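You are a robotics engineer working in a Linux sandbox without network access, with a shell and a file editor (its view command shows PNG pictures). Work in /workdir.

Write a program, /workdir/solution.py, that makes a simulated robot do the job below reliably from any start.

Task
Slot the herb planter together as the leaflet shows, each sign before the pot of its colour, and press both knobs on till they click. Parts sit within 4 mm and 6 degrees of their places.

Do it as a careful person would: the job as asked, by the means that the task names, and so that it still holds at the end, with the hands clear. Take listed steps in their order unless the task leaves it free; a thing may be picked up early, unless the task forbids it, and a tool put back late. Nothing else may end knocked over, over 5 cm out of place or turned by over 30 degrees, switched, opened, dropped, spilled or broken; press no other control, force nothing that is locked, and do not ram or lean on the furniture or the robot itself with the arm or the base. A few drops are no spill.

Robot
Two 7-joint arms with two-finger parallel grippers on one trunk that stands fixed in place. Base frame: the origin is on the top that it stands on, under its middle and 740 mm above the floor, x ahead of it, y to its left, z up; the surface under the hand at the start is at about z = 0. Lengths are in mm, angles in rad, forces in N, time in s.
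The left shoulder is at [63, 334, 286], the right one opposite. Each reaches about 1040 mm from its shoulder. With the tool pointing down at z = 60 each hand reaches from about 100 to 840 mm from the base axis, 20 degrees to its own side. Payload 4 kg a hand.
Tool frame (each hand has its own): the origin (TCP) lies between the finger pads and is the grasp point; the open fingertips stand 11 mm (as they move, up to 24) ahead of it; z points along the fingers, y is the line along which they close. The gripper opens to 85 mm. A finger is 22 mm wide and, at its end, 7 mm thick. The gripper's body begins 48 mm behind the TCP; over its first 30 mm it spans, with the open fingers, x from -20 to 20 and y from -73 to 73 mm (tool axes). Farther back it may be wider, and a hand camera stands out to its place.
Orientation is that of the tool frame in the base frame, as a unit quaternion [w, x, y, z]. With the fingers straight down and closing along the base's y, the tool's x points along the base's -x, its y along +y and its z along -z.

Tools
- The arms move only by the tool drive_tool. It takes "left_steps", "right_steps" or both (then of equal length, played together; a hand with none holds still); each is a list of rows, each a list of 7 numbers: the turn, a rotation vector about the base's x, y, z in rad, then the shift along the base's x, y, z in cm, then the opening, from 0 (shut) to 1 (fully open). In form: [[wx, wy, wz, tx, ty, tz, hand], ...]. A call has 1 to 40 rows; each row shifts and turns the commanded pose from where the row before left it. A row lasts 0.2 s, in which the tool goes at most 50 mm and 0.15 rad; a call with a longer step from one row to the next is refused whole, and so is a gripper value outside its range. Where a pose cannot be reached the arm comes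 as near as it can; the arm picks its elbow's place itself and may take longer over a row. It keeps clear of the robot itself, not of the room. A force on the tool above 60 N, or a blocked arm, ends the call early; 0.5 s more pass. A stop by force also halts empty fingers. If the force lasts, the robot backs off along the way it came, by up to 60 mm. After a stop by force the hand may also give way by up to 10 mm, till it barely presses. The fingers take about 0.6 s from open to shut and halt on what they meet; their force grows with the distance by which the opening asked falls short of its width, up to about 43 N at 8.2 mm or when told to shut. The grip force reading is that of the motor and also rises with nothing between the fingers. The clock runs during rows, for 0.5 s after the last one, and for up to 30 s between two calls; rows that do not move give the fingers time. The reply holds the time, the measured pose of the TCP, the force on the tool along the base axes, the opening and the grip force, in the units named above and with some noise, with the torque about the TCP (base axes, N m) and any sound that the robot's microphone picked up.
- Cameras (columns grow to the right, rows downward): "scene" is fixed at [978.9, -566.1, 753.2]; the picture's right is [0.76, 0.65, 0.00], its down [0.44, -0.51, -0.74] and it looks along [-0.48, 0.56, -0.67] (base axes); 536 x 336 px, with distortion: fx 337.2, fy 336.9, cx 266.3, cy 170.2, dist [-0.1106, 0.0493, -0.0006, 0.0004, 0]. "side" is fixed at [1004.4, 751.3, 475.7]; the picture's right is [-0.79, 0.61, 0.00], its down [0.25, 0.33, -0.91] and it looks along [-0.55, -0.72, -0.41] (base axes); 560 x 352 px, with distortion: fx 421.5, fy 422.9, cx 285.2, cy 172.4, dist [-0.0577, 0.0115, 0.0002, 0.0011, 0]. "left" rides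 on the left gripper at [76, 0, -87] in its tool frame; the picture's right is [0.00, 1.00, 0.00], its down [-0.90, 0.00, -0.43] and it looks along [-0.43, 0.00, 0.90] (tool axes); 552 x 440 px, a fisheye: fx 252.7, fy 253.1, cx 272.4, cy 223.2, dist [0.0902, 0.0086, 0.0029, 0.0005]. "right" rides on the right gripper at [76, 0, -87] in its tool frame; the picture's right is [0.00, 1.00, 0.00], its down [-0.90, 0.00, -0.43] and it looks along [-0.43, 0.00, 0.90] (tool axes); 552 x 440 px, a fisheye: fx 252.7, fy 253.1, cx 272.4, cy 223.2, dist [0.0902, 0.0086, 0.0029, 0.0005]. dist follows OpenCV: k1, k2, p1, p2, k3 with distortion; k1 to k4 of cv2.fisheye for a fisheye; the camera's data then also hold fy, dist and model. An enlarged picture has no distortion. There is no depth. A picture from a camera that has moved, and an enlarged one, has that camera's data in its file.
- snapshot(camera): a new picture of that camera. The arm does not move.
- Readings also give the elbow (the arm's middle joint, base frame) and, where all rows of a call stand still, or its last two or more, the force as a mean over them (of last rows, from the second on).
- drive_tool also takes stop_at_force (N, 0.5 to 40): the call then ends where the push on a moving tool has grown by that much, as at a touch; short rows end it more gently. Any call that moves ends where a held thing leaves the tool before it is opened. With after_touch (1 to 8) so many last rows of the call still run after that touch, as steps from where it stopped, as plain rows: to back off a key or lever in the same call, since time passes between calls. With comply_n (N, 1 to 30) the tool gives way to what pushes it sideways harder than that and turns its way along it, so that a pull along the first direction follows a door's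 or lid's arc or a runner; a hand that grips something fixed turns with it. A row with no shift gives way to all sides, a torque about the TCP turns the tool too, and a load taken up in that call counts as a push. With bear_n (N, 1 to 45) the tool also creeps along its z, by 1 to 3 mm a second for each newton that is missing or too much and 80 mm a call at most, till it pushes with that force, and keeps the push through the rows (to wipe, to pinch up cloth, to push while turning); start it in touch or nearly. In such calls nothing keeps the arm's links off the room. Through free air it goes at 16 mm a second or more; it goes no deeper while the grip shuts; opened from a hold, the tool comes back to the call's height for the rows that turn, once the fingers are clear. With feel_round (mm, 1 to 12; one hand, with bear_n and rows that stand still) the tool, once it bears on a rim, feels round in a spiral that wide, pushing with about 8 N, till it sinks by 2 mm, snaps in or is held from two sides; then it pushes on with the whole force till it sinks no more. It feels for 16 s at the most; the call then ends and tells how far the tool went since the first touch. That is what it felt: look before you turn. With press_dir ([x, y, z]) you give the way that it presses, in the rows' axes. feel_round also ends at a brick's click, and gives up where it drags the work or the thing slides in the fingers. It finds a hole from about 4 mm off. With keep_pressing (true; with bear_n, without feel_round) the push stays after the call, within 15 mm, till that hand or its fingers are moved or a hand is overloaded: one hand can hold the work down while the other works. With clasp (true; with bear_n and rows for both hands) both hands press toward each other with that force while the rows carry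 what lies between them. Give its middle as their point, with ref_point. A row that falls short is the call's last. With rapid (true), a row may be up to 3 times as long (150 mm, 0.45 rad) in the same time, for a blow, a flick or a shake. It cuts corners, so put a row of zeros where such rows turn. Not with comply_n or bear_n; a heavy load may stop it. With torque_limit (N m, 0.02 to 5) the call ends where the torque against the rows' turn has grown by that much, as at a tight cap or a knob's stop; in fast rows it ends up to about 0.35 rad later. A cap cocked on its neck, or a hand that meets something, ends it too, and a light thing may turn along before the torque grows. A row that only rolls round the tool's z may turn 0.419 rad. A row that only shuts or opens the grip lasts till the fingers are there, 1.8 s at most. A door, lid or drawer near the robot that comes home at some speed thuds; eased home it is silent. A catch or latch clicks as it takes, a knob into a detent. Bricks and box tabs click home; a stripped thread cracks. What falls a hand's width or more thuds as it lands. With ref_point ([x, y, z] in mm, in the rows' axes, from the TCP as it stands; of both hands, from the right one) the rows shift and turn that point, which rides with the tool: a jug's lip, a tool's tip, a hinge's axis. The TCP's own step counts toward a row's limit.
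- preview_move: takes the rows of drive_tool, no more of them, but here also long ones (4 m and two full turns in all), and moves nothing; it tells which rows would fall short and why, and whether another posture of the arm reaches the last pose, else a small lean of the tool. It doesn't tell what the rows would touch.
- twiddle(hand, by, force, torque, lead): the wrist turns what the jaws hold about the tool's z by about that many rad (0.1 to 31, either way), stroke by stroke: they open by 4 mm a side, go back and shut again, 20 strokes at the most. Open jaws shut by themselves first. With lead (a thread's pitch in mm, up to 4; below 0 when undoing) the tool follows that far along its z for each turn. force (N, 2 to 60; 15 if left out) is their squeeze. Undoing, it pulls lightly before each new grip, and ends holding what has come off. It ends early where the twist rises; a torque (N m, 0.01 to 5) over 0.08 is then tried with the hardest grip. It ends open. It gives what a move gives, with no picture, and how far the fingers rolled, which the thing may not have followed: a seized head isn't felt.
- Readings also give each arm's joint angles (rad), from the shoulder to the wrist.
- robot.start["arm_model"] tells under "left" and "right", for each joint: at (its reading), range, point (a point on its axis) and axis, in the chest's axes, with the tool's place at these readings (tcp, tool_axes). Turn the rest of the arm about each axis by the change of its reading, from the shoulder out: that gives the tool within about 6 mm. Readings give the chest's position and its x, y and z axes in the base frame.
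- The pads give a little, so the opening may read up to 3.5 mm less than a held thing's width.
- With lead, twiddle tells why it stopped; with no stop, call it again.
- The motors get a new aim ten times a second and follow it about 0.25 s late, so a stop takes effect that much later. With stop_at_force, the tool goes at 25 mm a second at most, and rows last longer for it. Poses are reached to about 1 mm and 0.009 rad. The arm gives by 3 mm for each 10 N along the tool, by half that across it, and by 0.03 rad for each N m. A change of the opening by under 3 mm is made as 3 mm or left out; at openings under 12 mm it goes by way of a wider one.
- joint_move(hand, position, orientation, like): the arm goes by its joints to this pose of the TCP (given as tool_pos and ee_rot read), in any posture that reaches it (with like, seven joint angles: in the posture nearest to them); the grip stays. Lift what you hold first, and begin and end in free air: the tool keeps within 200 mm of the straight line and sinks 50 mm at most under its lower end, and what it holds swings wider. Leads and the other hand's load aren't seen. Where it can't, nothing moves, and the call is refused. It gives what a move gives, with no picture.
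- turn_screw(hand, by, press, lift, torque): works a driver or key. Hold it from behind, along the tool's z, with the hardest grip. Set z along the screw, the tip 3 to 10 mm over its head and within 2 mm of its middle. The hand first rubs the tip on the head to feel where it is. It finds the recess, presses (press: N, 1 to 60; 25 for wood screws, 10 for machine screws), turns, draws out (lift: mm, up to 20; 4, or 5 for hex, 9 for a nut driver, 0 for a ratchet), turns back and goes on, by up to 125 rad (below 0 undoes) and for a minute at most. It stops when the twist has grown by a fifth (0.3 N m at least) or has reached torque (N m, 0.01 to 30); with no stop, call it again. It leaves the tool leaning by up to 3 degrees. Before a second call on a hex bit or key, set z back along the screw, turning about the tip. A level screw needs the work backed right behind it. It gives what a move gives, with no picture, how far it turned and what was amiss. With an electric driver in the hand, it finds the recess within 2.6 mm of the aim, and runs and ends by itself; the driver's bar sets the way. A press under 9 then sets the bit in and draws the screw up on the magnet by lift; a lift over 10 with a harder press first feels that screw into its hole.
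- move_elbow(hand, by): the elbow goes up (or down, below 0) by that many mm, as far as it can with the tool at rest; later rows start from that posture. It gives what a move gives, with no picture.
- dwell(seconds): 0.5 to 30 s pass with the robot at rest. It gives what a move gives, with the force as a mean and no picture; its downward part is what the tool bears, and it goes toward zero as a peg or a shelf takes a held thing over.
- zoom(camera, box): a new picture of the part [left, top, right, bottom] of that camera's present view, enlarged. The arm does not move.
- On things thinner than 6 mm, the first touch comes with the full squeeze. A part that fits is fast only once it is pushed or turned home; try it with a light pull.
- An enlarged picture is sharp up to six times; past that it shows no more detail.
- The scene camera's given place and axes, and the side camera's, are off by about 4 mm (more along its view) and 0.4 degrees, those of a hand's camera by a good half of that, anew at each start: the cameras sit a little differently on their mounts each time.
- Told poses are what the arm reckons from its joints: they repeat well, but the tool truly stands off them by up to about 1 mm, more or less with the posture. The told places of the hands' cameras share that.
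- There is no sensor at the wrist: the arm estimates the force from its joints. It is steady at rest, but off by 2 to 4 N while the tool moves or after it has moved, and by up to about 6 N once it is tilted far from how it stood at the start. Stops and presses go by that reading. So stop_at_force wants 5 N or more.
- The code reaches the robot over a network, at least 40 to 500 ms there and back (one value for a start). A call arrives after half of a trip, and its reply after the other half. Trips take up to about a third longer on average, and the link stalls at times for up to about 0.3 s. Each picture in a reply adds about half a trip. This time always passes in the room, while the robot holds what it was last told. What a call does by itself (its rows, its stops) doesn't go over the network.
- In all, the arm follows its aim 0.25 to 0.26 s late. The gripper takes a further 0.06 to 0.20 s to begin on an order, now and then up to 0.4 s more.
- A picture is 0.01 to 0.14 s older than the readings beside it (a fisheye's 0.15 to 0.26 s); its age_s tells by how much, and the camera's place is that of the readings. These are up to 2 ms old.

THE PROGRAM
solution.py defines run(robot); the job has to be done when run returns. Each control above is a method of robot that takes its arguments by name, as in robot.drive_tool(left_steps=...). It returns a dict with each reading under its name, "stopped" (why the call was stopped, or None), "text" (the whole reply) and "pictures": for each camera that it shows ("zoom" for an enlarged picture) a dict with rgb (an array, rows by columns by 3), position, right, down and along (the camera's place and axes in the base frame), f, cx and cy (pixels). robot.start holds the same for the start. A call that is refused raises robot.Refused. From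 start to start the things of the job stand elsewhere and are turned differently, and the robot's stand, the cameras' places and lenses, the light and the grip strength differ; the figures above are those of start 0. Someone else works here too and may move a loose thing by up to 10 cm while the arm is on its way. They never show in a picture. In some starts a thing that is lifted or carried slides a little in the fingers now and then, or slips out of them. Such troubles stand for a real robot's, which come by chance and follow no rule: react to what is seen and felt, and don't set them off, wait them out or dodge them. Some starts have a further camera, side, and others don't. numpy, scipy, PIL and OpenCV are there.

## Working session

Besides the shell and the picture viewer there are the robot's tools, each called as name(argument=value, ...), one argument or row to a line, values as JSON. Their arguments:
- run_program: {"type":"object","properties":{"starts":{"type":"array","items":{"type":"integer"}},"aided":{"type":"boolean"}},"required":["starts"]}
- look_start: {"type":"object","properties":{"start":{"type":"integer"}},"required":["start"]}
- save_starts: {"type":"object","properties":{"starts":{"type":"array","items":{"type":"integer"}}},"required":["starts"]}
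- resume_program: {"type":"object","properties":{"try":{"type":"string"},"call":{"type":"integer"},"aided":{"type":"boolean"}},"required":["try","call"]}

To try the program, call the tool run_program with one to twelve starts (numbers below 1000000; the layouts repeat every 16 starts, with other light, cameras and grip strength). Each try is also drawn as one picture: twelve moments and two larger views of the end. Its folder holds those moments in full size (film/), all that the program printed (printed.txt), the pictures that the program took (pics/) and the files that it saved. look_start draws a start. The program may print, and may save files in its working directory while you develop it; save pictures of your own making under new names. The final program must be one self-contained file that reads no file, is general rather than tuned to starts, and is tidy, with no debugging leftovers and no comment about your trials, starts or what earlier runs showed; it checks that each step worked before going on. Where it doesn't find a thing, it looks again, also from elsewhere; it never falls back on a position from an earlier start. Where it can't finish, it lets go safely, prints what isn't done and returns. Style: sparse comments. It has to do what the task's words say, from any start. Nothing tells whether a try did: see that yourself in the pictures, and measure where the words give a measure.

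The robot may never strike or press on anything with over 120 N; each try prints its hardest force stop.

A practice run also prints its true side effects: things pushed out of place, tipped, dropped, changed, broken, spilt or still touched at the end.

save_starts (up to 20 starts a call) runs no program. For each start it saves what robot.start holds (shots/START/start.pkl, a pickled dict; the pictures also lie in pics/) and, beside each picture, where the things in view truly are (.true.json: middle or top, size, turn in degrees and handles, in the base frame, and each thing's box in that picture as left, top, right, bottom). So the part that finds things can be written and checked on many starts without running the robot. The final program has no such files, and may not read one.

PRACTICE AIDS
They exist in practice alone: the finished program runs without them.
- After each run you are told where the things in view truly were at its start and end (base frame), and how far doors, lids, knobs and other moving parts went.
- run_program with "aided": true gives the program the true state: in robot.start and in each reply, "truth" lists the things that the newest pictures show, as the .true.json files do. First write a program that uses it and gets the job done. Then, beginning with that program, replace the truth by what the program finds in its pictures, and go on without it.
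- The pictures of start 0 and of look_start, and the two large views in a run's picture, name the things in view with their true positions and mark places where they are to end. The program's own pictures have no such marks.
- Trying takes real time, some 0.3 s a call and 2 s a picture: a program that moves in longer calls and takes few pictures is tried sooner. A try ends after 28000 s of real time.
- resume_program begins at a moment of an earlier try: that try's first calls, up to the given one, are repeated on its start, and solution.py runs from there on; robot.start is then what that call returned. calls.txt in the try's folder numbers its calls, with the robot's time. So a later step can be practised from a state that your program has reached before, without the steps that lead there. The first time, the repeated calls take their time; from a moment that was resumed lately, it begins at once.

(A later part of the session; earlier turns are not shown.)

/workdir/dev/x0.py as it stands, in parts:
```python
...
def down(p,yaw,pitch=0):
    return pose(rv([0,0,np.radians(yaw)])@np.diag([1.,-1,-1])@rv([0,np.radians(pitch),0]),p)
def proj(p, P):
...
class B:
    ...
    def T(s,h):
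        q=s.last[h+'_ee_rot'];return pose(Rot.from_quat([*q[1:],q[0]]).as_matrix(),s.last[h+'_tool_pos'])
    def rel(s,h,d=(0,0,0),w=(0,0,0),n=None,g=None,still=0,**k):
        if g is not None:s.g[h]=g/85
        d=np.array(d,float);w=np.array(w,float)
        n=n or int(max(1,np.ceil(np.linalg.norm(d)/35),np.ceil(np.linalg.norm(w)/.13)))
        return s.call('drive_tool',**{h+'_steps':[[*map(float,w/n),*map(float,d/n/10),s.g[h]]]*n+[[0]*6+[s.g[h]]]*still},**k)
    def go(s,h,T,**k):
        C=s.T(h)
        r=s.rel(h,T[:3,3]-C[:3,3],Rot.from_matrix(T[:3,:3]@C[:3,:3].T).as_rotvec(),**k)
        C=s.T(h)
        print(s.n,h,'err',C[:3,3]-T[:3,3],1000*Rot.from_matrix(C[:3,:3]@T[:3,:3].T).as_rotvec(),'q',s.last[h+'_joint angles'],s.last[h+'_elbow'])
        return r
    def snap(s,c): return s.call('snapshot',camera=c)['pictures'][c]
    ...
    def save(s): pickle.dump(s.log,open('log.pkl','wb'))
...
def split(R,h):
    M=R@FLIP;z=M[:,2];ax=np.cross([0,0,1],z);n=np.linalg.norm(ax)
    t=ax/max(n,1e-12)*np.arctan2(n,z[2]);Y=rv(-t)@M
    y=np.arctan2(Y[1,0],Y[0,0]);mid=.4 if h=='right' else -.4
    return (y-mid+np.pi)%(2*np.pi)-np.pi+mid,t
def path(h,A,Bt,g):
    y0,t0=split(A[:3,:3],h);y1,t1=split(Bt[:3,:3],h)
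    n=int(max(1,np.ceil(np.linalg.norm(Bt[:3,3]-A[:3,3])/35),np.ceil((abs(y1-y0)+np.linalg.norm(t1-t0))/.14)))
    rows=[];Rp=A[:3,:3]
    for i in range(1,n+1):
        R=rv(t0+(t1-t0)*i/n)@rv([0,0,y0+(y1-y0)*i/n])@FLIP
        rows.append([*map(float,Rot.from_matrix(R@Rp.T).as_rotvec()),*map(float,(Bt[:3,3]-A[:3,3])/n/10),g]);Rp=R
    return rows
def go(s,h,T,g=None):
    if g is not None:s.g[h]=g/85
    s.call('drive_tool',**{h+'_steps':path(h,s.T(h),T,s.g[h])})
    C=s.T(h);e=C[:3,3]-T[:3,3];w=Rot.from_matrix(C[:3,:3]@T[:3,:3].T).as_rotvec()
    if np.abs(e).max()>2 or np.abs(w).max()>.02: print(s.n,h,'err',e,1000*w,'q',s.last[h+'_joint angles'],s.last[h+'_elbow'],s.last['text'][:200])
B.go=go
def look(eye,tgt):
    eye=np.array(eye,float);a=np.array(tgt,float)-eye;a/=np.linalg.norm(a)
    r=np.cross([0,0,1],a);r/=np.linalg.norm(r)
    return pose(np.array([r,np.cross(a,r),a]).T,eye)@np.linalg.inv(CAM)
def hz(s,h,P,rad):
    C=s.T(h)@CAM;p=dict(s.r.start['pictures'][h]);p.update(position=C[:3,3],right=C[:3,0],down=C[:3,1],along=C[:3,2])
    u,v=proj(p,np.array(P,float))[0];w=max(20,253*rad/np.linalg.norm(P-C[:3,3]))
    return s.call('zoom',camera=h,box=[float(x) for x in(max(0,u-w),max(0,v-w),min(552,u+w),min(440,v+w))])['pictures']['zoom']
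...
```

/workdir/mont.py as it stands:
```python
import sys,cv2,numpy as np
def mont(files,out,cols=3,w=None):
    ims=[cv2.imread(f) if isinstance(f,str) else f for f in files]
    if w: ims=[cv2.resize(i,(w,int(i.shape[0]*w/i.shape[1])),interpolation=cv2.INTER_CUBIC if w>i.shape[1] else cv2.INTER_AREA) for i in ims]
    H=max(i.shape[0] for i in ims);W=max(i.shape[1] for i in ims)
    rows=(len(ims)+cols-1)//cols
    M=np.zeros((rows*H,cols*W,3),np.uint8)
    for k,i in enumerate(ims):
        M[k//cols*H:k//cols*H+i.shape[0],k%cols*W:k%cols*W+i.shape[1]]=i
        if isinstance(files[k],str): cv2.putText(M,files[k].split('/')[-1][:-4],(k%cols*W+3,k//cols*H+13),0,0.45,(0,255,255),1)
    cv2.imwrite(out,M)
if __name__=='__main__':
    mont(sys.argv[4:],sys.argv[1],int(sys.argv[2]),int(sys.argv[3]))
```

View /tmp/a.png

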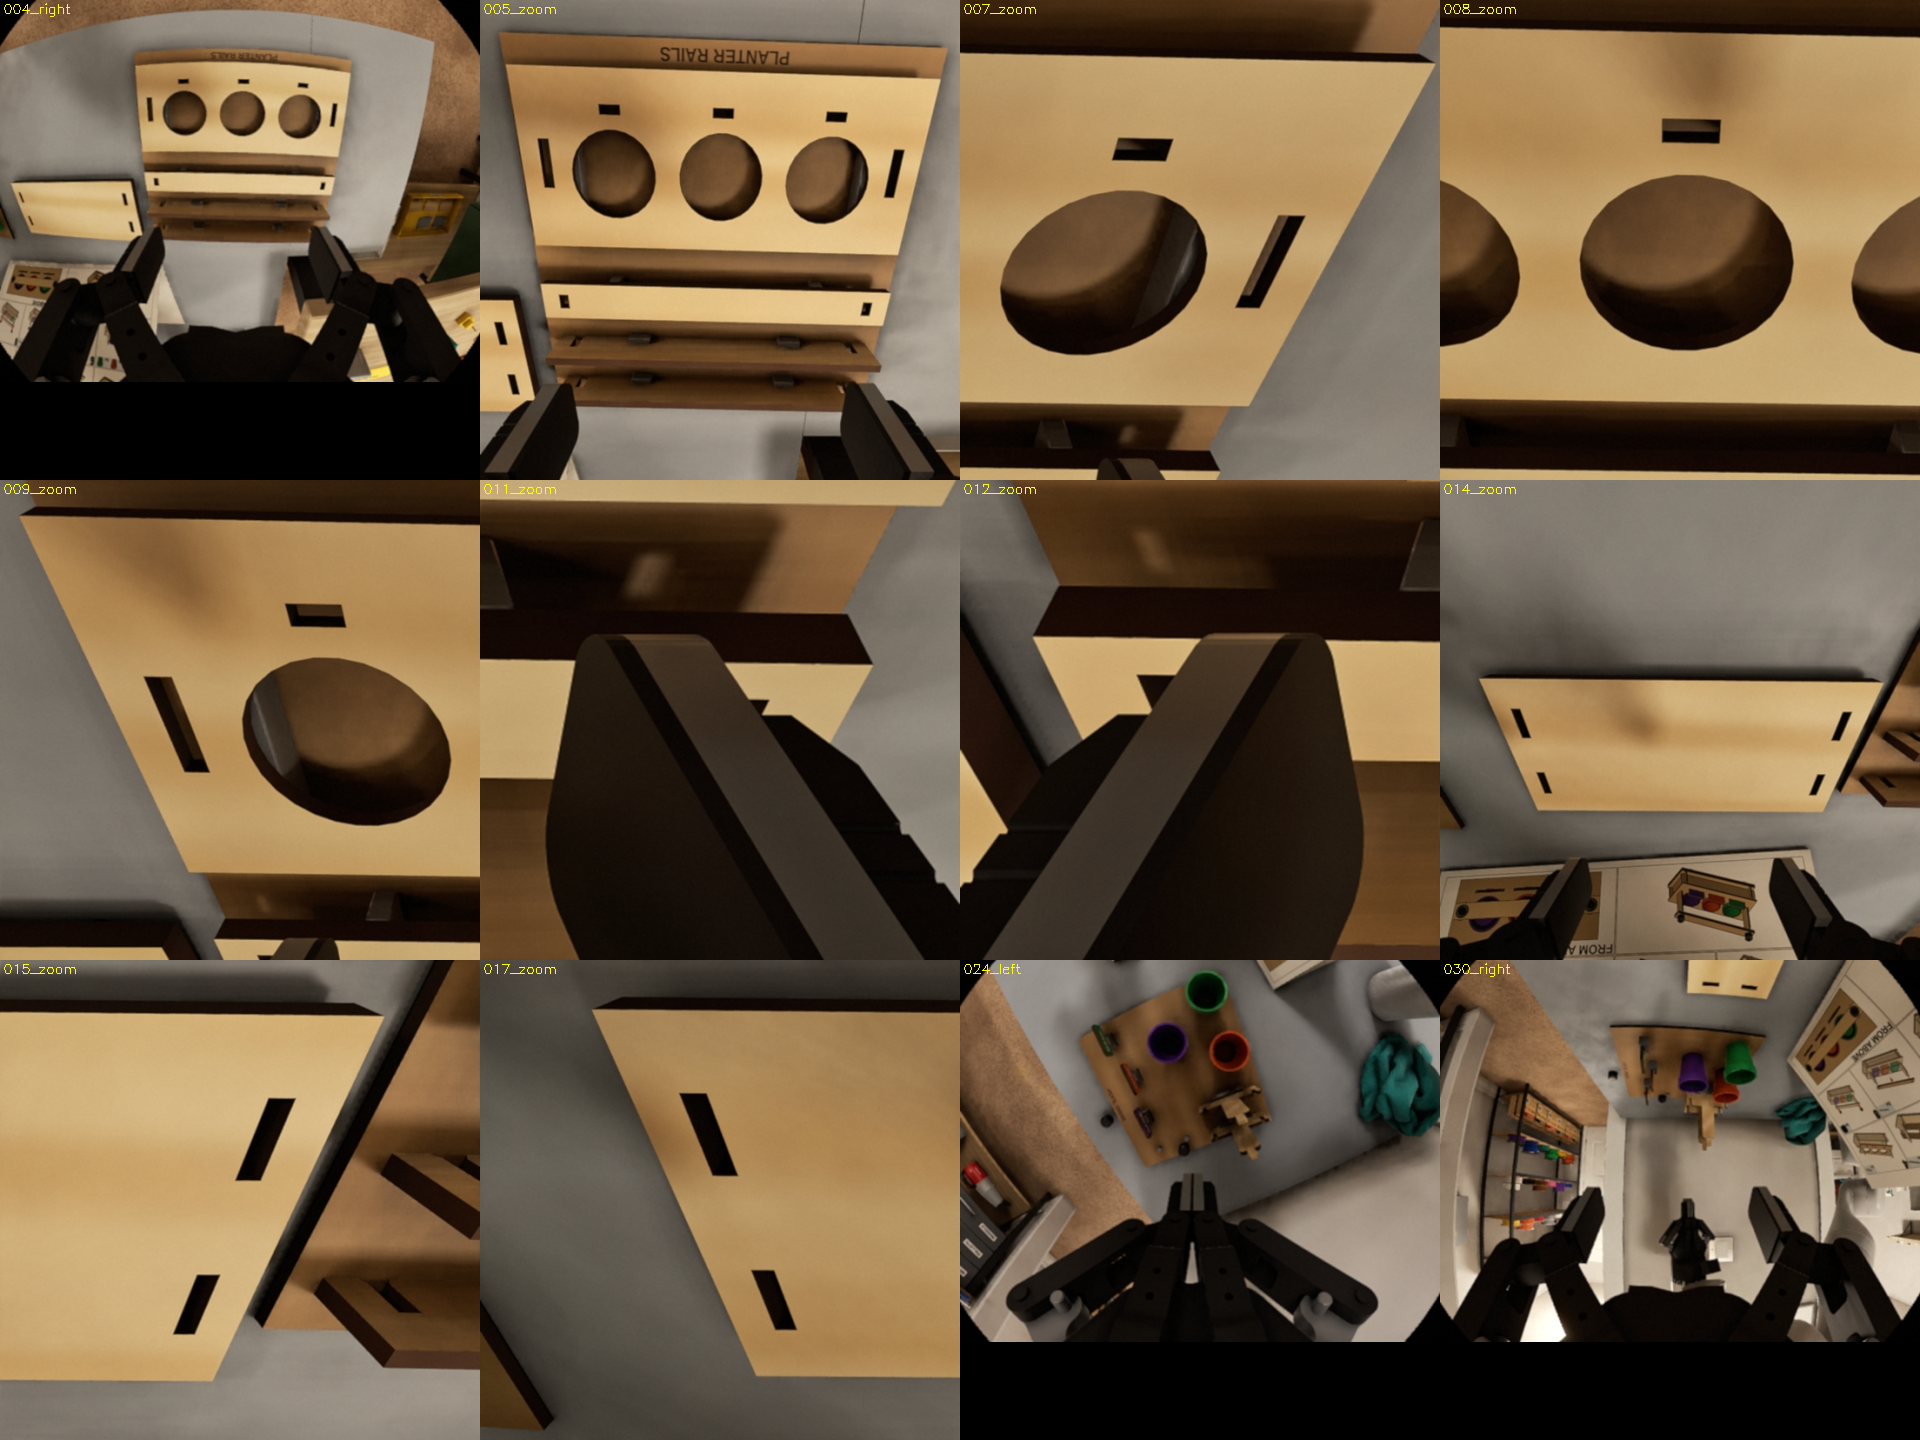

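View /tmp/b.png

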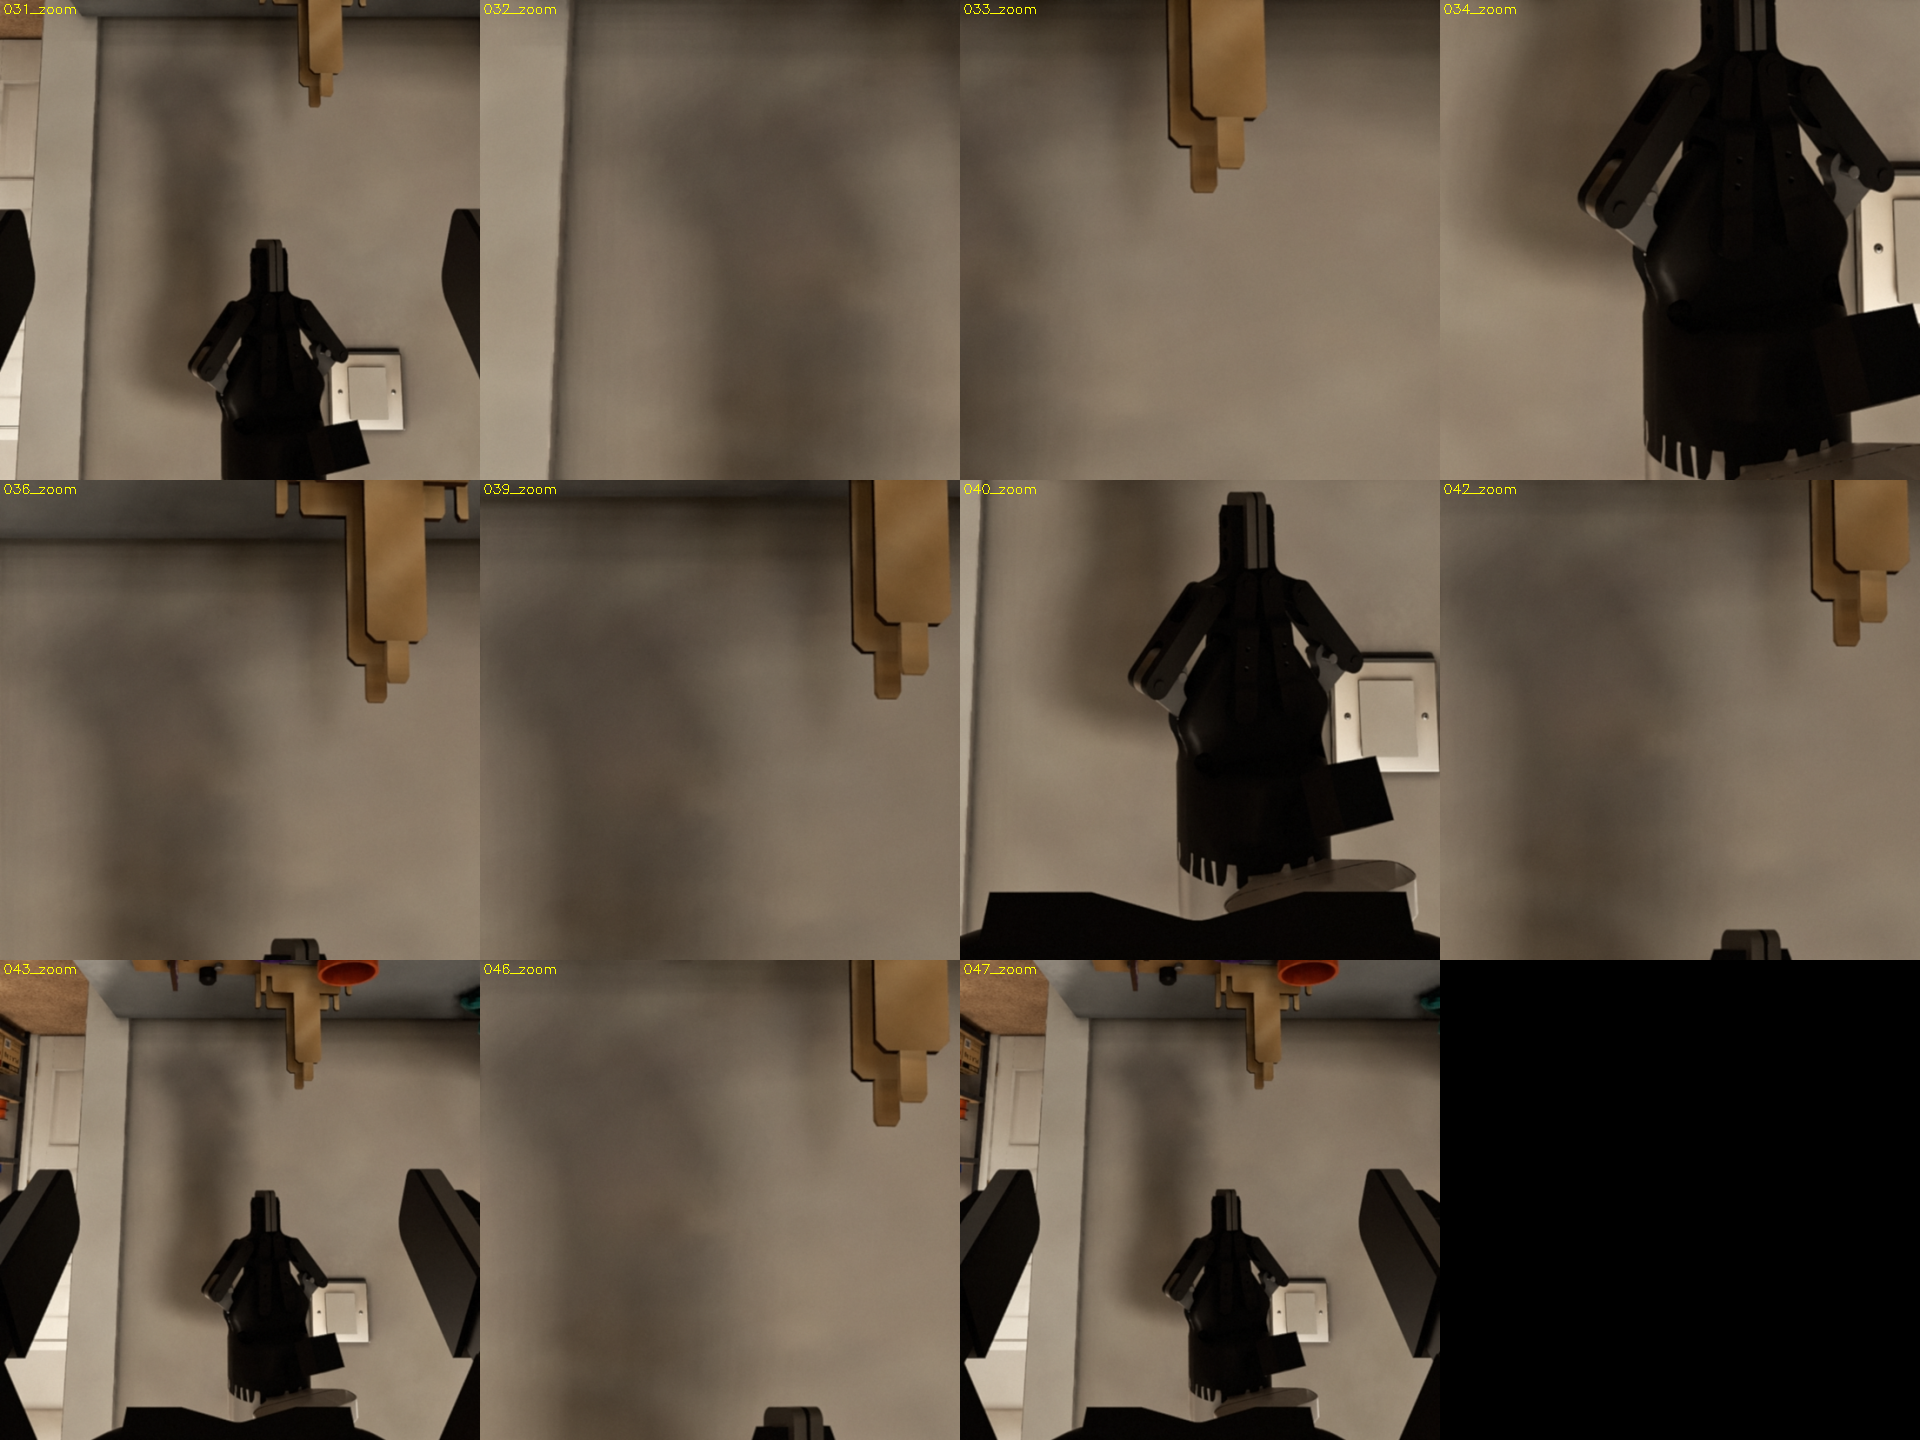

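```bash
cd /workdir; python3 -c "
import pickle
for s in range(16):
    st=pickle.load(open(f'shots/{s}/start.pkl','rb'))
    print(s,st['left_joint angles'],st['right_joint angles'],st['pictures']['side']['position'])
L=pickle.load(open('runs/006_start0/log.pkl','rb'))
for n,name,k,r in L:
    if n in(1,2,5,11,15,16,22,23): print(n,r['stopped'],r['right_joint angles'],r['right_elbow'],r['text'].split('chest axes')[1][60:])
"
python3 - <<'E'
s=open('/workdir/dev/x0.py').read()
s=s.replace("def path(h,A,Bt,g):\n    y0,t0=split(A[:3,:3],h);y1,t1=split(Bt[:3,:3],h)","def path(h,A,Bt,g,q7):\n    y0,t0=split(A[:3,:3],h);y1,t1=split(Bt[:3,:3],h)\n    mid=y0-q7*(1 if h=='right' else -1);y1=(y1-mid+np.pi)%(2*np.pi)-np.pi+mid")
s=s.replace("path(h,s.T(h),T,s.g[h])","path(h,s.T(h),T,s.g[h],s.last[h+'_joint angles'][6])").replace(",s.last['text'][:200])",")")
open('/workdir/dev/x0.py','w').write(s)
E
cat dev/x0.py - > solution.py <<'E'
def run(robot):
    b=B(robot);L,R='left','right'
    def grab(h,P,yaw,g):
        b.go(h,down([P[0],P[1],300],yaw),g=g);b.go(h,down([P[0],P[1],P[2]+40],yaw))
        b.go(h,down(P,yaw));b.rel(h,g=0);print(b.last[h+'_opening'],b.last[h+'_grip_force'])
        b.go(h,down([P[0],P[1],300],yaw));b.snap(h)
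    def back(h,P,yaw,g):
        b.go(h,down([P[0],P[1],300],yaw));b.go(h,down([P[0],P[1],P[2]+40],yaw))
        b.rel(h,[0,0,-40],stop_at_force=8);b.rel(h,g=g);b.go(h,down([P[0],P[1],300],yaw))
    b.go(L,down([480,340,300],90))
    grab(L,[427,384,120],-4,30)
    b.go(L,down([500,150,300],0))
    b.go(R,down([500,-100,260],-60))
    b.go(R,look([500,-100,250],[500,150,235]))
    b.hz(R,[500,150,260],90)
    for P in([530,150,220],[470,150,220]): b.hz(R,P,45)
    b.go(L,down([500,150,340],50));b.hz(R,[500,150,255],50)
    b.go(L,down([500,150,300],90));b.hz(R,[500,150,215],45);b.hz(R,[500,150,320],60)
    b.go(L,down([500,150,210],90));b.hz(R,[500,150,230],45);b.hz(R,[500,150,280],110)
    b.go(L,down([500,150,210],0));b.hz(R,[500,150,230],45);b.hz(R,[500,150,280],110)
    b.go(L,down([500,150,300],0))
    back(L,[427,384,120],-4,30)
    grab(L,[556,210,62],86,25)
    b.go(L,down([500,150,275],0));b.hz(R,[500,150,250],40)
    b.go(L,down([500,150,275],90));b.hz(R,[500,150,250],40)
    b.go(L,down([500,150,275],135));b.hz(R,[500,150,250],40)
    back(L,[556,210,62],86,25)
    grab(L,[470,264,74],86,75)
    b.go(L,down([500,150,285],90));b.hz(R,[500,150,250],45)
    back(L,[470,264,74],86,75)
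    grab(L,[539,439,34],86,35)
    b.go(L,down([500,150,270],90));b.hz(R,[500,150,250],30)
    b.go(L,down([500,80,360],90));b.hz(R,[500,80,340],25)
    back(L,[539,439,34],86,35)
    for g in(85,60,30):
        b.go(L,down([500,150,230],90),g=g);b.rel(L,still=3);b.hz(R,[500,150,270],90)
    b.save()
E
```

```text
0 [0.586, 0.517, 1.262, 1.564, -0.496, 1.426, -2.424] [0.199, 0.431, -0.52, 1.473, 0.218, 1.295, 2.402] [1004.4  751.3  475.7]
1 [0.639, 0.524, 1.241, 1.566, -0.499, 1.412, -2.501] [0.328, 0.393, -0.347, 1.354, 0.133, 1.414, 2.47] [ 991.4 -677.1  553.6]
2 [-0.841, 0.565, -1.517, 1.489, 0.565, 1.609, 2.501] [0.585, 0.291, -0.192, 1.553, 0.058, 1.302, 2.358] [1158.3  704.1  361.1]
3 [-0.782, 0.426, -1.264, 1.489, 0.405, 1.52, 2.665] [0.531, 0.513, -0.195, 1.372, 0.099, 1.267, 2.41] [ 914.2 -816.5  372.2]
4 [0.234, 0.417, 0.607, 1.408, -0.237, 1.389, -2.766] [-0.581, 0.506, -0.866, 1.593, 0.401, 1.229, 2.782] [1135.6 -676.2  466.2]
5 [-0.691, 0.257, -0.916, 1.522, 0.204, 1.463, 2.911] [0.417, 0.476, -0.314, 1.386, 0.148, 1.302, 2.403] [1405.6  842.   574.4]
6 [-0.803, 0.632, -1.414, 1.705, 0.637, 1.37, 2.421] [0.604, 0.291, -0.173, 1.543, 0.056, 1.311, 2.356] [1375.  -954.8  367.1]
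7 [-0.817, 0.515, -1.312, 1.67, 0.508, 1.356, 2.564] [0.731, 0.284, -0.024, 1.398, 0.003, 1.459, 2.388] [1093.7 -730.5  381.1]
8 [0.222, 0.234, 0.506, 1.541, -0.115, 1.396, -2.845] [0.733, 0.325, -0.054, 1.449, 0.017, 1.367, 2.353] [1043.9 -730.5  435.1]
9 [-0.541, 0.387, -0.981, 1.471, 0.323, 1.454, 2.698] [0.133, 0.417, -0.532, 1.595, 0.223, 1.192, 2.431] [1060.3  754.9  468.4]
10 [0.222, 0.264, 0.559, 1.599, -0.143, 1.319, -2.784] [0.761, 0.346, -0.04, 1.428, 0.012, 1.367, 2.339] [  873.5 -1144.5   461.2]
11 [0.675, 0.311, 1.124, 1.529, -0.281, 1.478, -2.684] [0.609, 0.269, -0.157, 1.459, 0.042, 1.417, 2.374] [1102.5  708.   458.4]
12 [0.401, 0.302, 0.866, 1.45, -0.229, 1.494, -2.683] [0.709, 0.333, -0.077, 1.532, 0.028, 1.276, 2.351] [ 718.9 -831.6  315.1]
13 [0.398, 0.473, 1.038, 1.424, -0.405, 1.471, -2.508] [0.356, 0.468, -0.37, 1.436, 0.171, 1.271, 2.402] [1136.5 -653.1  398.8]
14 [0.377, 0.405, 0.679, 1.515, -0.26, 1.312, -2.813] [0.548, 0.258, -0.216, 1.518, 0.061, 1.372, 2.374] [1072.2  746.9  431. ]
15 [-0.686, 0.49, -1.211, 1.58, 0.464, 1.396, 2.573] [0.183, 0.436, -0.525, 1.518, 0.225, 1.246, 2.402] [1079.8  739.9  474.6]
1 None [0.414, 0.412, -0.07, 1.426, 0.028, 1.309, 0.559] [215.9, -268.0, 672.0] 
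2 None [0.199, 0.459, 0.201, 1.632, -0.101, 1.061, 0.033] [245.0, -298.1, 662.9] 
5 None [0.136, 0.885, 0.208, 1.131, -0.159, 1.403, 0.065] [384.0, -290.9, 551.1] 
11 None [0.679, 0.73, 0.15, 1.419, -0.248, 1.237, -0.443] [282.0, -157.9, 599.0] 
15 None [0.675, 0.728, 0.148, 1.421, -0.25, 1.236, -0.44] [282.2, -159.2, 598.9] 
16 None [0.675, 0.73, 0.148, 1.421, -0.25, 1.237, -0.44] [283.0, -158.2, 599.0] 
22 None [0.785, 0.503, 0.496, 1.389, -0.239, 1.306, -1.328] [209.1, -188.8, 653.0] 
23 None [0.38, 0.522, 0.257, 1.754, -1.255, 1.157, -1.004] [258.1, -256.8, 650.1] 
```

run_program(
  starts=[0],
  aided=true,
)

```text
start 0: the program ran to its end; ended at 162 s after 84 calls; force stops 0; side effects: none; picture: runs/007_start0/film.png
truly, at the start (base frame, mm): planter floor middle [435.0, -26.0, 9.0], turned 90.0 degrees; end panel middle [427.0, 384.0, 81.0], turned 86.0 degrees; side rail middle [445.0, -304.0, 24.0], turned 89.0 degrees; end panel middle [431.0, 432.0, 81.0], turned 86.0 degrees; side rail middle [407.0, -303.0, 24.0], turned 89.0 degrees; planter deck middle [580.0, -307.0, 23.0], turned 89.0 degrees; handle bar middle [488.0, -305.0, 25.0], turned 89.0 degrees; herb pot middle [391.0, 226.0, 37.0], turned 86.0 degrees; basil sign middle [556.0, 210.0, 33.0], turned 86.0 degrees; herb pot middle [398.0, 314.0, 37.0], turned 86.0 degrees; thyme sign middle [548.0, 282.0, 33.0], turned 86.0 degrees; herb pot middle [470.0, 264.0, 37.0], turned 86.0 degrees; sage sign middle [567.0, 353.0, 33.0], turned 86.0 degrees; locking knob middle [642.0, 324.0, 9.0], turned -39.0 degrees; locking knob middle [539.0, 439.0, 15.0], turned 167.0 degrees; pot board middle [488.0, 317.0, 14.0], turned 86.0 degrees
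truly, at the end (base frame, mm): planter floor middle [435.0, -26.0, 9.0], turned 90.0 degrees; end panel middle [425.0, 384.0, 81.0], turned 86.0 degrees; side rail middle [445.0, -304.0, 24.0], turned 89.0 degrees; end panel middle [431.0, 432.0, 81.0], turned 86.0 degrees; side rail middle [407.0, -303.0, 24.0], turned 89.0 degrees; planter deck middle [580.0, -307.0, 23.0], turned 89.0 degrees; handle bar middle [488.0, -305.0, 25.0], turned 89.0 degrees; herb pot middle [391.0, 227.0, 37.0], turned 86.0 degrees; basil sign middle [556.0, 210.0, 33.0], turned 86.0 degrees; herb pot middle [398.0, 314.0, 37.0], turned 86.0 degrees; thyme sign middle [548.0, 283.0, 33.0], turned 86.0 degrees; herb pot middle [471.0, 265.0, 37.0], turned 86.0 degrees; sage sign middle [567.0, 354.0, 33.0], turned 86.0 degrees; locking knob middle [642.0, 324.0, 9.0], turned -39.0 degrees; locking knob middle [538.0, 439.0, 15.0], turned 167.0 degrees; pot board middle [488.0, 318.0, 14.0], turned 86.0 degrees
6.0 41.2
27 left err [1.  0.4 6.7] [-4.28 -7.86 -2.23] q [0.232, 0.344, 0.501, 1.983, -0.222, 0.86, 0.459] [201.9, 303.0, 681.0]
STOP 28 stopped in row 1 (left hand): the force on the tool changed by as much as was asked; the commanded pose now lies on the row's line, as far along as the tool got
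4.8 40.3
56.0 43.2
21.6 42.8
```

```bash
cd /workdir; d=$(ls -d runs/* | tail -1); python3 mont.py /tmp/a.png 6 330 $(ls $d/pics/*.png | grep -v 000_ )
```

```text
(no output)
```

View /tmp/a.png

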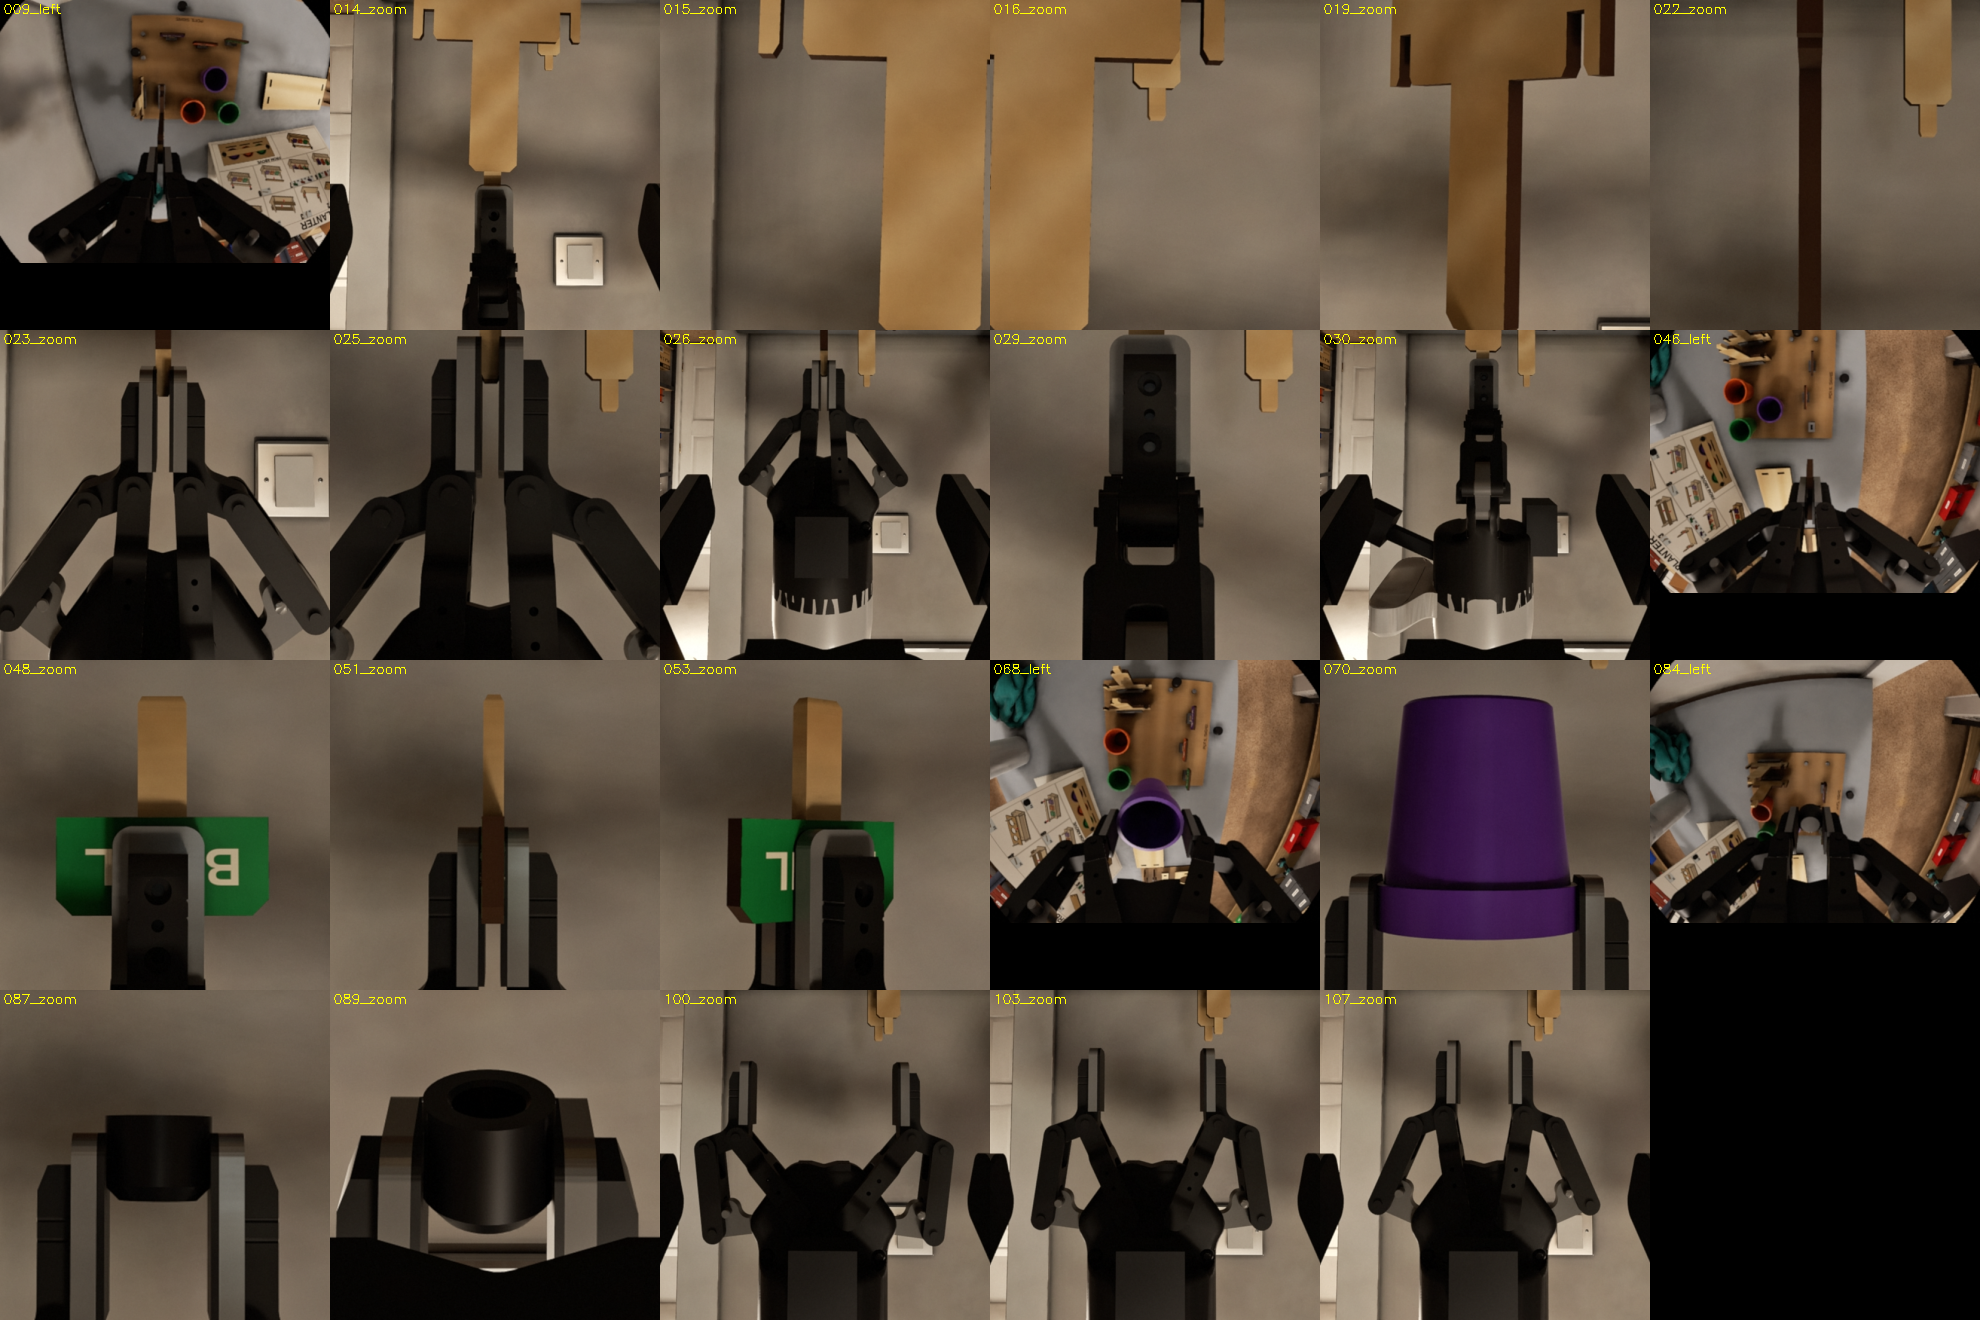

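```bash
cd /workdir; python3 -c "
import pickle
L=pickle.load(open('runs/007_start0/log.pkl','rb'))
for n,name,k,r in L[:30]:
    t=[(x['centre'],x['tilt']) for x in r.get('truth',[]) if x['name']=='end panel']
    print(n,name,r.get('t'),r.get('left_tool_pos'),r.get('left_wrist_force'),r.get('left_opening'),r.get('left_grip_force'),t[:1])
print([x['name'] for x in L[12][3]['truth']])
"
```

```text
1 drive_tool 3.3 [479.6, 340.7, 300.3] [-0.5, 0.2, -0.5] 85.2 0.0 [([427.0, 384.0, 81.0], 0)]
2 drive_tool 6.7 [427.0, 383.8, 300.8] [0.8, 0.3, -0.1] 30.0 0.0 [([427.0, 384.0, 81.0], 0)]
3 drive_tool 8.6 [427.3, 383.9, 159.1] [0.7, 0.8, 0.5] 30.0 0.1 [([427.0, 384.0, 81.0], 0)]
4 drive_tool 10.0 [426.6, 383.2, 120.3] [2.0, 0.5, 1.4] 30.0 0.1 [([427.0, 384.0, 81.0], 0)]
5 drive_tool 11.6 [426.7, 383.5, 120.2] [1.2, 0.1, 0.5] 6.0 41.2 [([427.0, 384.0, 81.0], 0)]
6 drive_tool 13.8 [426.9, 384.1, 300.8] [0.7, 0.1, -0.4] 6.0 41.4 [([426.0, 383.0, 212.0], 2)]
7 snapshot None None None None None [([426.0, 383.0, 212.0], 2)]
8 drive_tool 17.1 [500.1, 149.4, 298.9] [1.4, 0.5, 0.0] 6.0 41.3 [([500.0, 149.0, 210.0], 1)]
9 drive_tool 24.1 [499.8, 149.6, 299.1] [1.4, 0.4, 0.2] 6.0 41.6 [([500.0, 149.0, 210.0], 1)]
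10 drive_tool 27.5 [499.8, 149.7, 299.2] [1.3, 0.5, 0.2] 6.0 41.0 [([500.0, 149.0, 210.0], 1)]
11 zoom None None None None None [([500.0, 149.0, 210.0], 1)]
12 zoom None None None None None [([500.0, 149.0, 210.0], 1)]
13 zoom None None None None None [([500.0, 149.0, 210.0], 1)]
14 drive_tool 31.8 [499.9, 149.1, 340.1] [-0.1, 0.0, -1.1] 6.0 41.6 [([500.0, 149.0, 251.0], 1)]
15 zoom None None None None None [([500.0, 150.0, 251.0], 1)]
16 drive_tool 34.7 [499.7, 150.5, 299.5] [0.2, -0.6, -0.2] 6.0 40.9 [([500.0, 150.0, 211.0], 1)]
17 zoom None None None None None [([500.0, 150.0, 212.0], 1)]
18 zoom None None None None None [([500.0, 150.0, 211.0], 1)]
19 drive_tool 37.8 [500.4, 151.0, 210.2] [0.5, -0.5, 0.2] 6.0 41.3 [([501.0, 150.0, 121.0], 1)]
20 zoom None None None None None [([501.0, 150.0, 122.0], 1)]
21 zoom None None None None None [([501.0, 150.0, 122.0], 1)]
22 drive_tool 42.4 [500.3, 149.6, 210.7] [-0.5, -0.1, -0.7] 6.0 41.4 [([501.0, 150.0, 122.0], 1)]
23 zoom None None None None None [([501.0, 150.0, 122.0], 1)]
24 zoom None None None None None [([500.0, 150.0, 122.0], 1)]
25 drive_tool 45.4 [499.7, 150.0, 300.5] [0.1, -0.2, -1.3] 6.0 41.5 [([499.0, 150.0, 212.0], 2)]
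26 drive_tool 48.2 [426.3, 383.7, 299.4] [1.1, -1.1, 0.5] 6.0 41.7 [([426.0, 384.0, 211.0], 1)]
27 drive_tool 50.0 [428.0, 384.4, 166.7] [-4.0, 0.6, 17.2] 6.0 41.5 [([427.0, 385.0, 82.0], 1)]
28 drive_tool 51.4 [427.1, 383.9, 165.0] [-0.6, -0.1, -0.2] 6.0 41.5 [([426.0, 384.0, 82.0], 1)]
29 drive_tool 53.0 [427.6, 384.0, 166.1] [-0.6, -0.4, 0.2] 30.0 0.0 [([425.0, 384.0, 81.0], 0)]
30 drive_tool 54.9 [426.6, 383.7, 300.9] [-0.4, 0.0, 0.2] 30.0 0.1 [([425.0, 384.0, 81.0], 0)]
['planter floor', 'end panel', 'side rail', 'end panel', 'side rail', 'planter deck', 'handle bar', 'herb pot', 'basil sign', 'herb pot', 'thyme sign', 'herb pot', 'sage sign', 'locking knob', 'locking knob', 'pot board']
```

```bash
cd /workdir; cat dev/x0.py - > solution.py <<'E'
def run(robot):
    b=B(robot);L,R='left','right'
    def grab(h,P,yaw,g,i):
        b.go(h,down([P[0],P[1],300],yaw),g=g);b.go(h,down([P[0],P[1],P[2]+40],yaw))
        b.go(h,down(P,yaw));b.rel(h,g=0);print(b.last[h+'_opening'],b.last[h+'_grip_force'])
        for d in(3,5,10,20,30,30):
            b.rel(h,[0,0,d]);t=b.last['truth'][i];print(b.last[h+'_tool_pos'][2],t['centre'],t['tilt'],b.last[h+'_wrist_force'])
        b.go(h,down([P[0],P[1],300],yaw));b.snap(h)
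    def back(h,P,yaw,g):
        b.go(h,down([P[0],P[1],300],yaw));b.go(h,down([P[0],P[1],P[2]+60],yaw))
        b.rel(h,[0,0,-60],stop_at_force=8);b.rel(h,g=g);b.go(h,down([P[0],P[1],300],yaw))
    def c(i): return np.array(b.last['truth'][i]['centre'])
    b.go(L,down([480,340,300],90))
    grab(L,[427,384,120],-4,30,1)
    b.go(L,down([500,150,300],0))
    b.go(R,down([500,-100,260],-60))
    b.go(R,look([500,-100,250],[500,150,235]))
    b.rel(L,[0,0,250-c(1)[2]]);b.hz(R,c(1),90);b.hz(R,c(1)+[0,0,50],45)
    b.rel(L,[0,0,50])
    for P in([530,150,250],[470,150,250]): b.hz(R,P,40)
    z=b.T(L)[2,3]+20
    b.go(L,down([500,150,z],50));b.hz(R,[500,150,255],50)
    b.go(L,down([500,150,z],90));b.hz(R,[500,110,260],40)
    back(L,[427,384,120],-4,30)
    b.go(R,look([430,200,175],[427,384,130]));b.hz(R,[427,384,135],35)
    b.go(R,down([500,-200,300],0))
    b.go(L,look([500,200,250],[500,-50,235]))
    grab(R,[445,-304,45],89,25,2)
    b.go(R,down([500,-50,275],0));b.hz(L,c(2),130);b.hz(L,c(2)+[105,0,0],40);b.hz(L,c(2)-[105,0,0],40)
    b.go(R,down([500,-120,275],80));b.hz(L,c(2)+[20,110,0],40)
    back(R,[445,-304,45],89,25)
    grab(R,[488,-305,37],89,45,6)
    b.go(R,down([500,-50,400],70));b.hz(L,c(6)+[37,100,0],30)
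    back(R,[488,-305,37],89,45)
    grab(R,[580,-307,28],-1,85,5)
    b.go(R,down([500,-50,400],0));b.hz(L,c(5)+[0,100,0],50);b.snap(L)
    b.save()
E
```

```text
(no output)
```

```bash
cd /workdir; cat dev/x0.py - > dev/rect.py <<'E'
import json,sys
def load(f):
    p={k:(np.array(v) if isinstance(v,list) else v) for k,v in json.load(open(f[:-4]+'.json')).items()};p['rgb']=cv2.imread(f)[...,::-1];return p
def rect(p,O,U,V,ur,vr,s=8,grid=10):
    u=np.arange(ur[0],ur[1],1/s);v=np.arange(vr[1],vr[0],-1/s);uu,vv=np.meshgrid(u,v)
    P=np.array(O)+uu.reshape(-1,1)*np.array(U)+vv.reshape(-1,1)*np.array(V)
    m=proj(p,P).astype('f4').reshape(len(v),len(u),2)
    im=np.ascontiguousarray(cv2.remap(p['rgb'],m,None,cv2.INTER_CUBIC)[...,::-1])
    if grid:
        o=im.copy()
        for a in np.arange(np.ceil(ur[0]/grid)*grid,ur[1],grid):
            x=int(round((a-ur[0])*s));cv2.line(o,(x,0),(x,9999),(255,255,0),1);cv2.putText(im,'%g'%a,(x+2,10),0,.35,(0,255,255))
        for a in np.arange(np.ceil(vr[0]/grid)*grid,vr[1],grid):
            y=int(round((vr[1]-a)*s));cv2.line(o,(0,y),(9999,y),(255,255,0),1);cv2.putText(im,'%g'%a,(0,y-2),0,.35,(0,255,255))
        im=cv2.addWeighted(im,.7,o,.3,0)
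    return im
E
cat > /tmp/a.py <<'E'
import sys;sys.path.insert(0,'dev')
from rect import *
for f,O,y,ur,vr in[('005',[580,-307,26],89,135,60),('005',[488,-305,29],89,135,15),('014',[435,-26,18],90,135,60),('015',[435,-26,18],90,135,60),('007',[580,-307,26],89,135,60),('008',[580,-307,26],89,135,60)]:
    p=load(f'runs/006_start0/pics/{f}_zoom.png');a=np.radians(y)
    im=rect(p,O,[np.cos(a),np.sin(a),0],[-np.sin(a),np.cos(a),0],(-ur,ur),(-vr,vr),10,0)
    m=(im[...,2]>125).astype('u1');print(f)
    for c in cv2.findContours(m,cv2.RETR_LIST,cv2.CHAIN_APPROX_NONE)[0]:
        if 3000<cv2.contourArea(c)<300000:
            r=cv2.minAreaRect(c);print('  ',np.array(r[0])/10-[ur,vr],np.array(sorted(r[1]))/10)
E
python3 /tmp/a.py
```

```text
005
   [66.5 30.2] [ 6.  13.2]
   [-1.25 29.95] [ 5.5 12.5]
   [-69.1   29.65] [ 5.5 12.6]
   [108.65  -0.5 ] [ 6.9 28.8]
   [-110.83   -1.4 ] [ 6.64 28.62]
   [-65.5   -9.04] [22.73 30.91]
   [66.69 -6.51] [52.55 52.61]
   [-1.15 -6.9 ] [52.3  52.37]
   [-69.06  -7.21] [52.18 52.19]
   [132.05 -48.95] [ 5.7 22.1]
005
   [108.6   -0.45] [ 6.6 10.3]
   [-110.7   -1.3] [ 6.4 10.2]
014
   [-112.1    57.85] [ 4.1 18. ]
   [107.91  23.49] [ 6.77 20.43]
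   [-111.65   22.56] [ 6.4 20.3]
   [108.03 -24.5 ] [ 6.61 20.44]
   [-111.35  -25.15] [ 6.28 20.14]
015
   [-108.5   56.6] [ 6.6 27.2]
   [-111.74   22.25] [ 6.64 20.54]
   [-111.44  -25.5 ] [ 6.6  20.44]
007
   [-114.4    56.15] [ 7.5 12.4]
   [-69.2  29.5] [ 5.8 12.8]
   [-110.91   -1.55] [ 6.97 28.93]
   [-69.05  -7.4 ] [52.6 52.7]
008
   [-1.45 29.85] [ 5.9 12.9]
   [-1.25 -7.03] [52.68 52.79]
```

```bash
cd /workdir; sed -i 's/grab(R,\[580,-307,28\],-1,85,5)/grab(R,[574.6,-273,35],-1,36,5)/; s/b.go(R,down(\[500,-50,400\],0));b.hz(L,c(5)/b.go(R,down([500,-30,400],0));b.hz(L,c(5)/' solution.py
```

```text
(no output)
```

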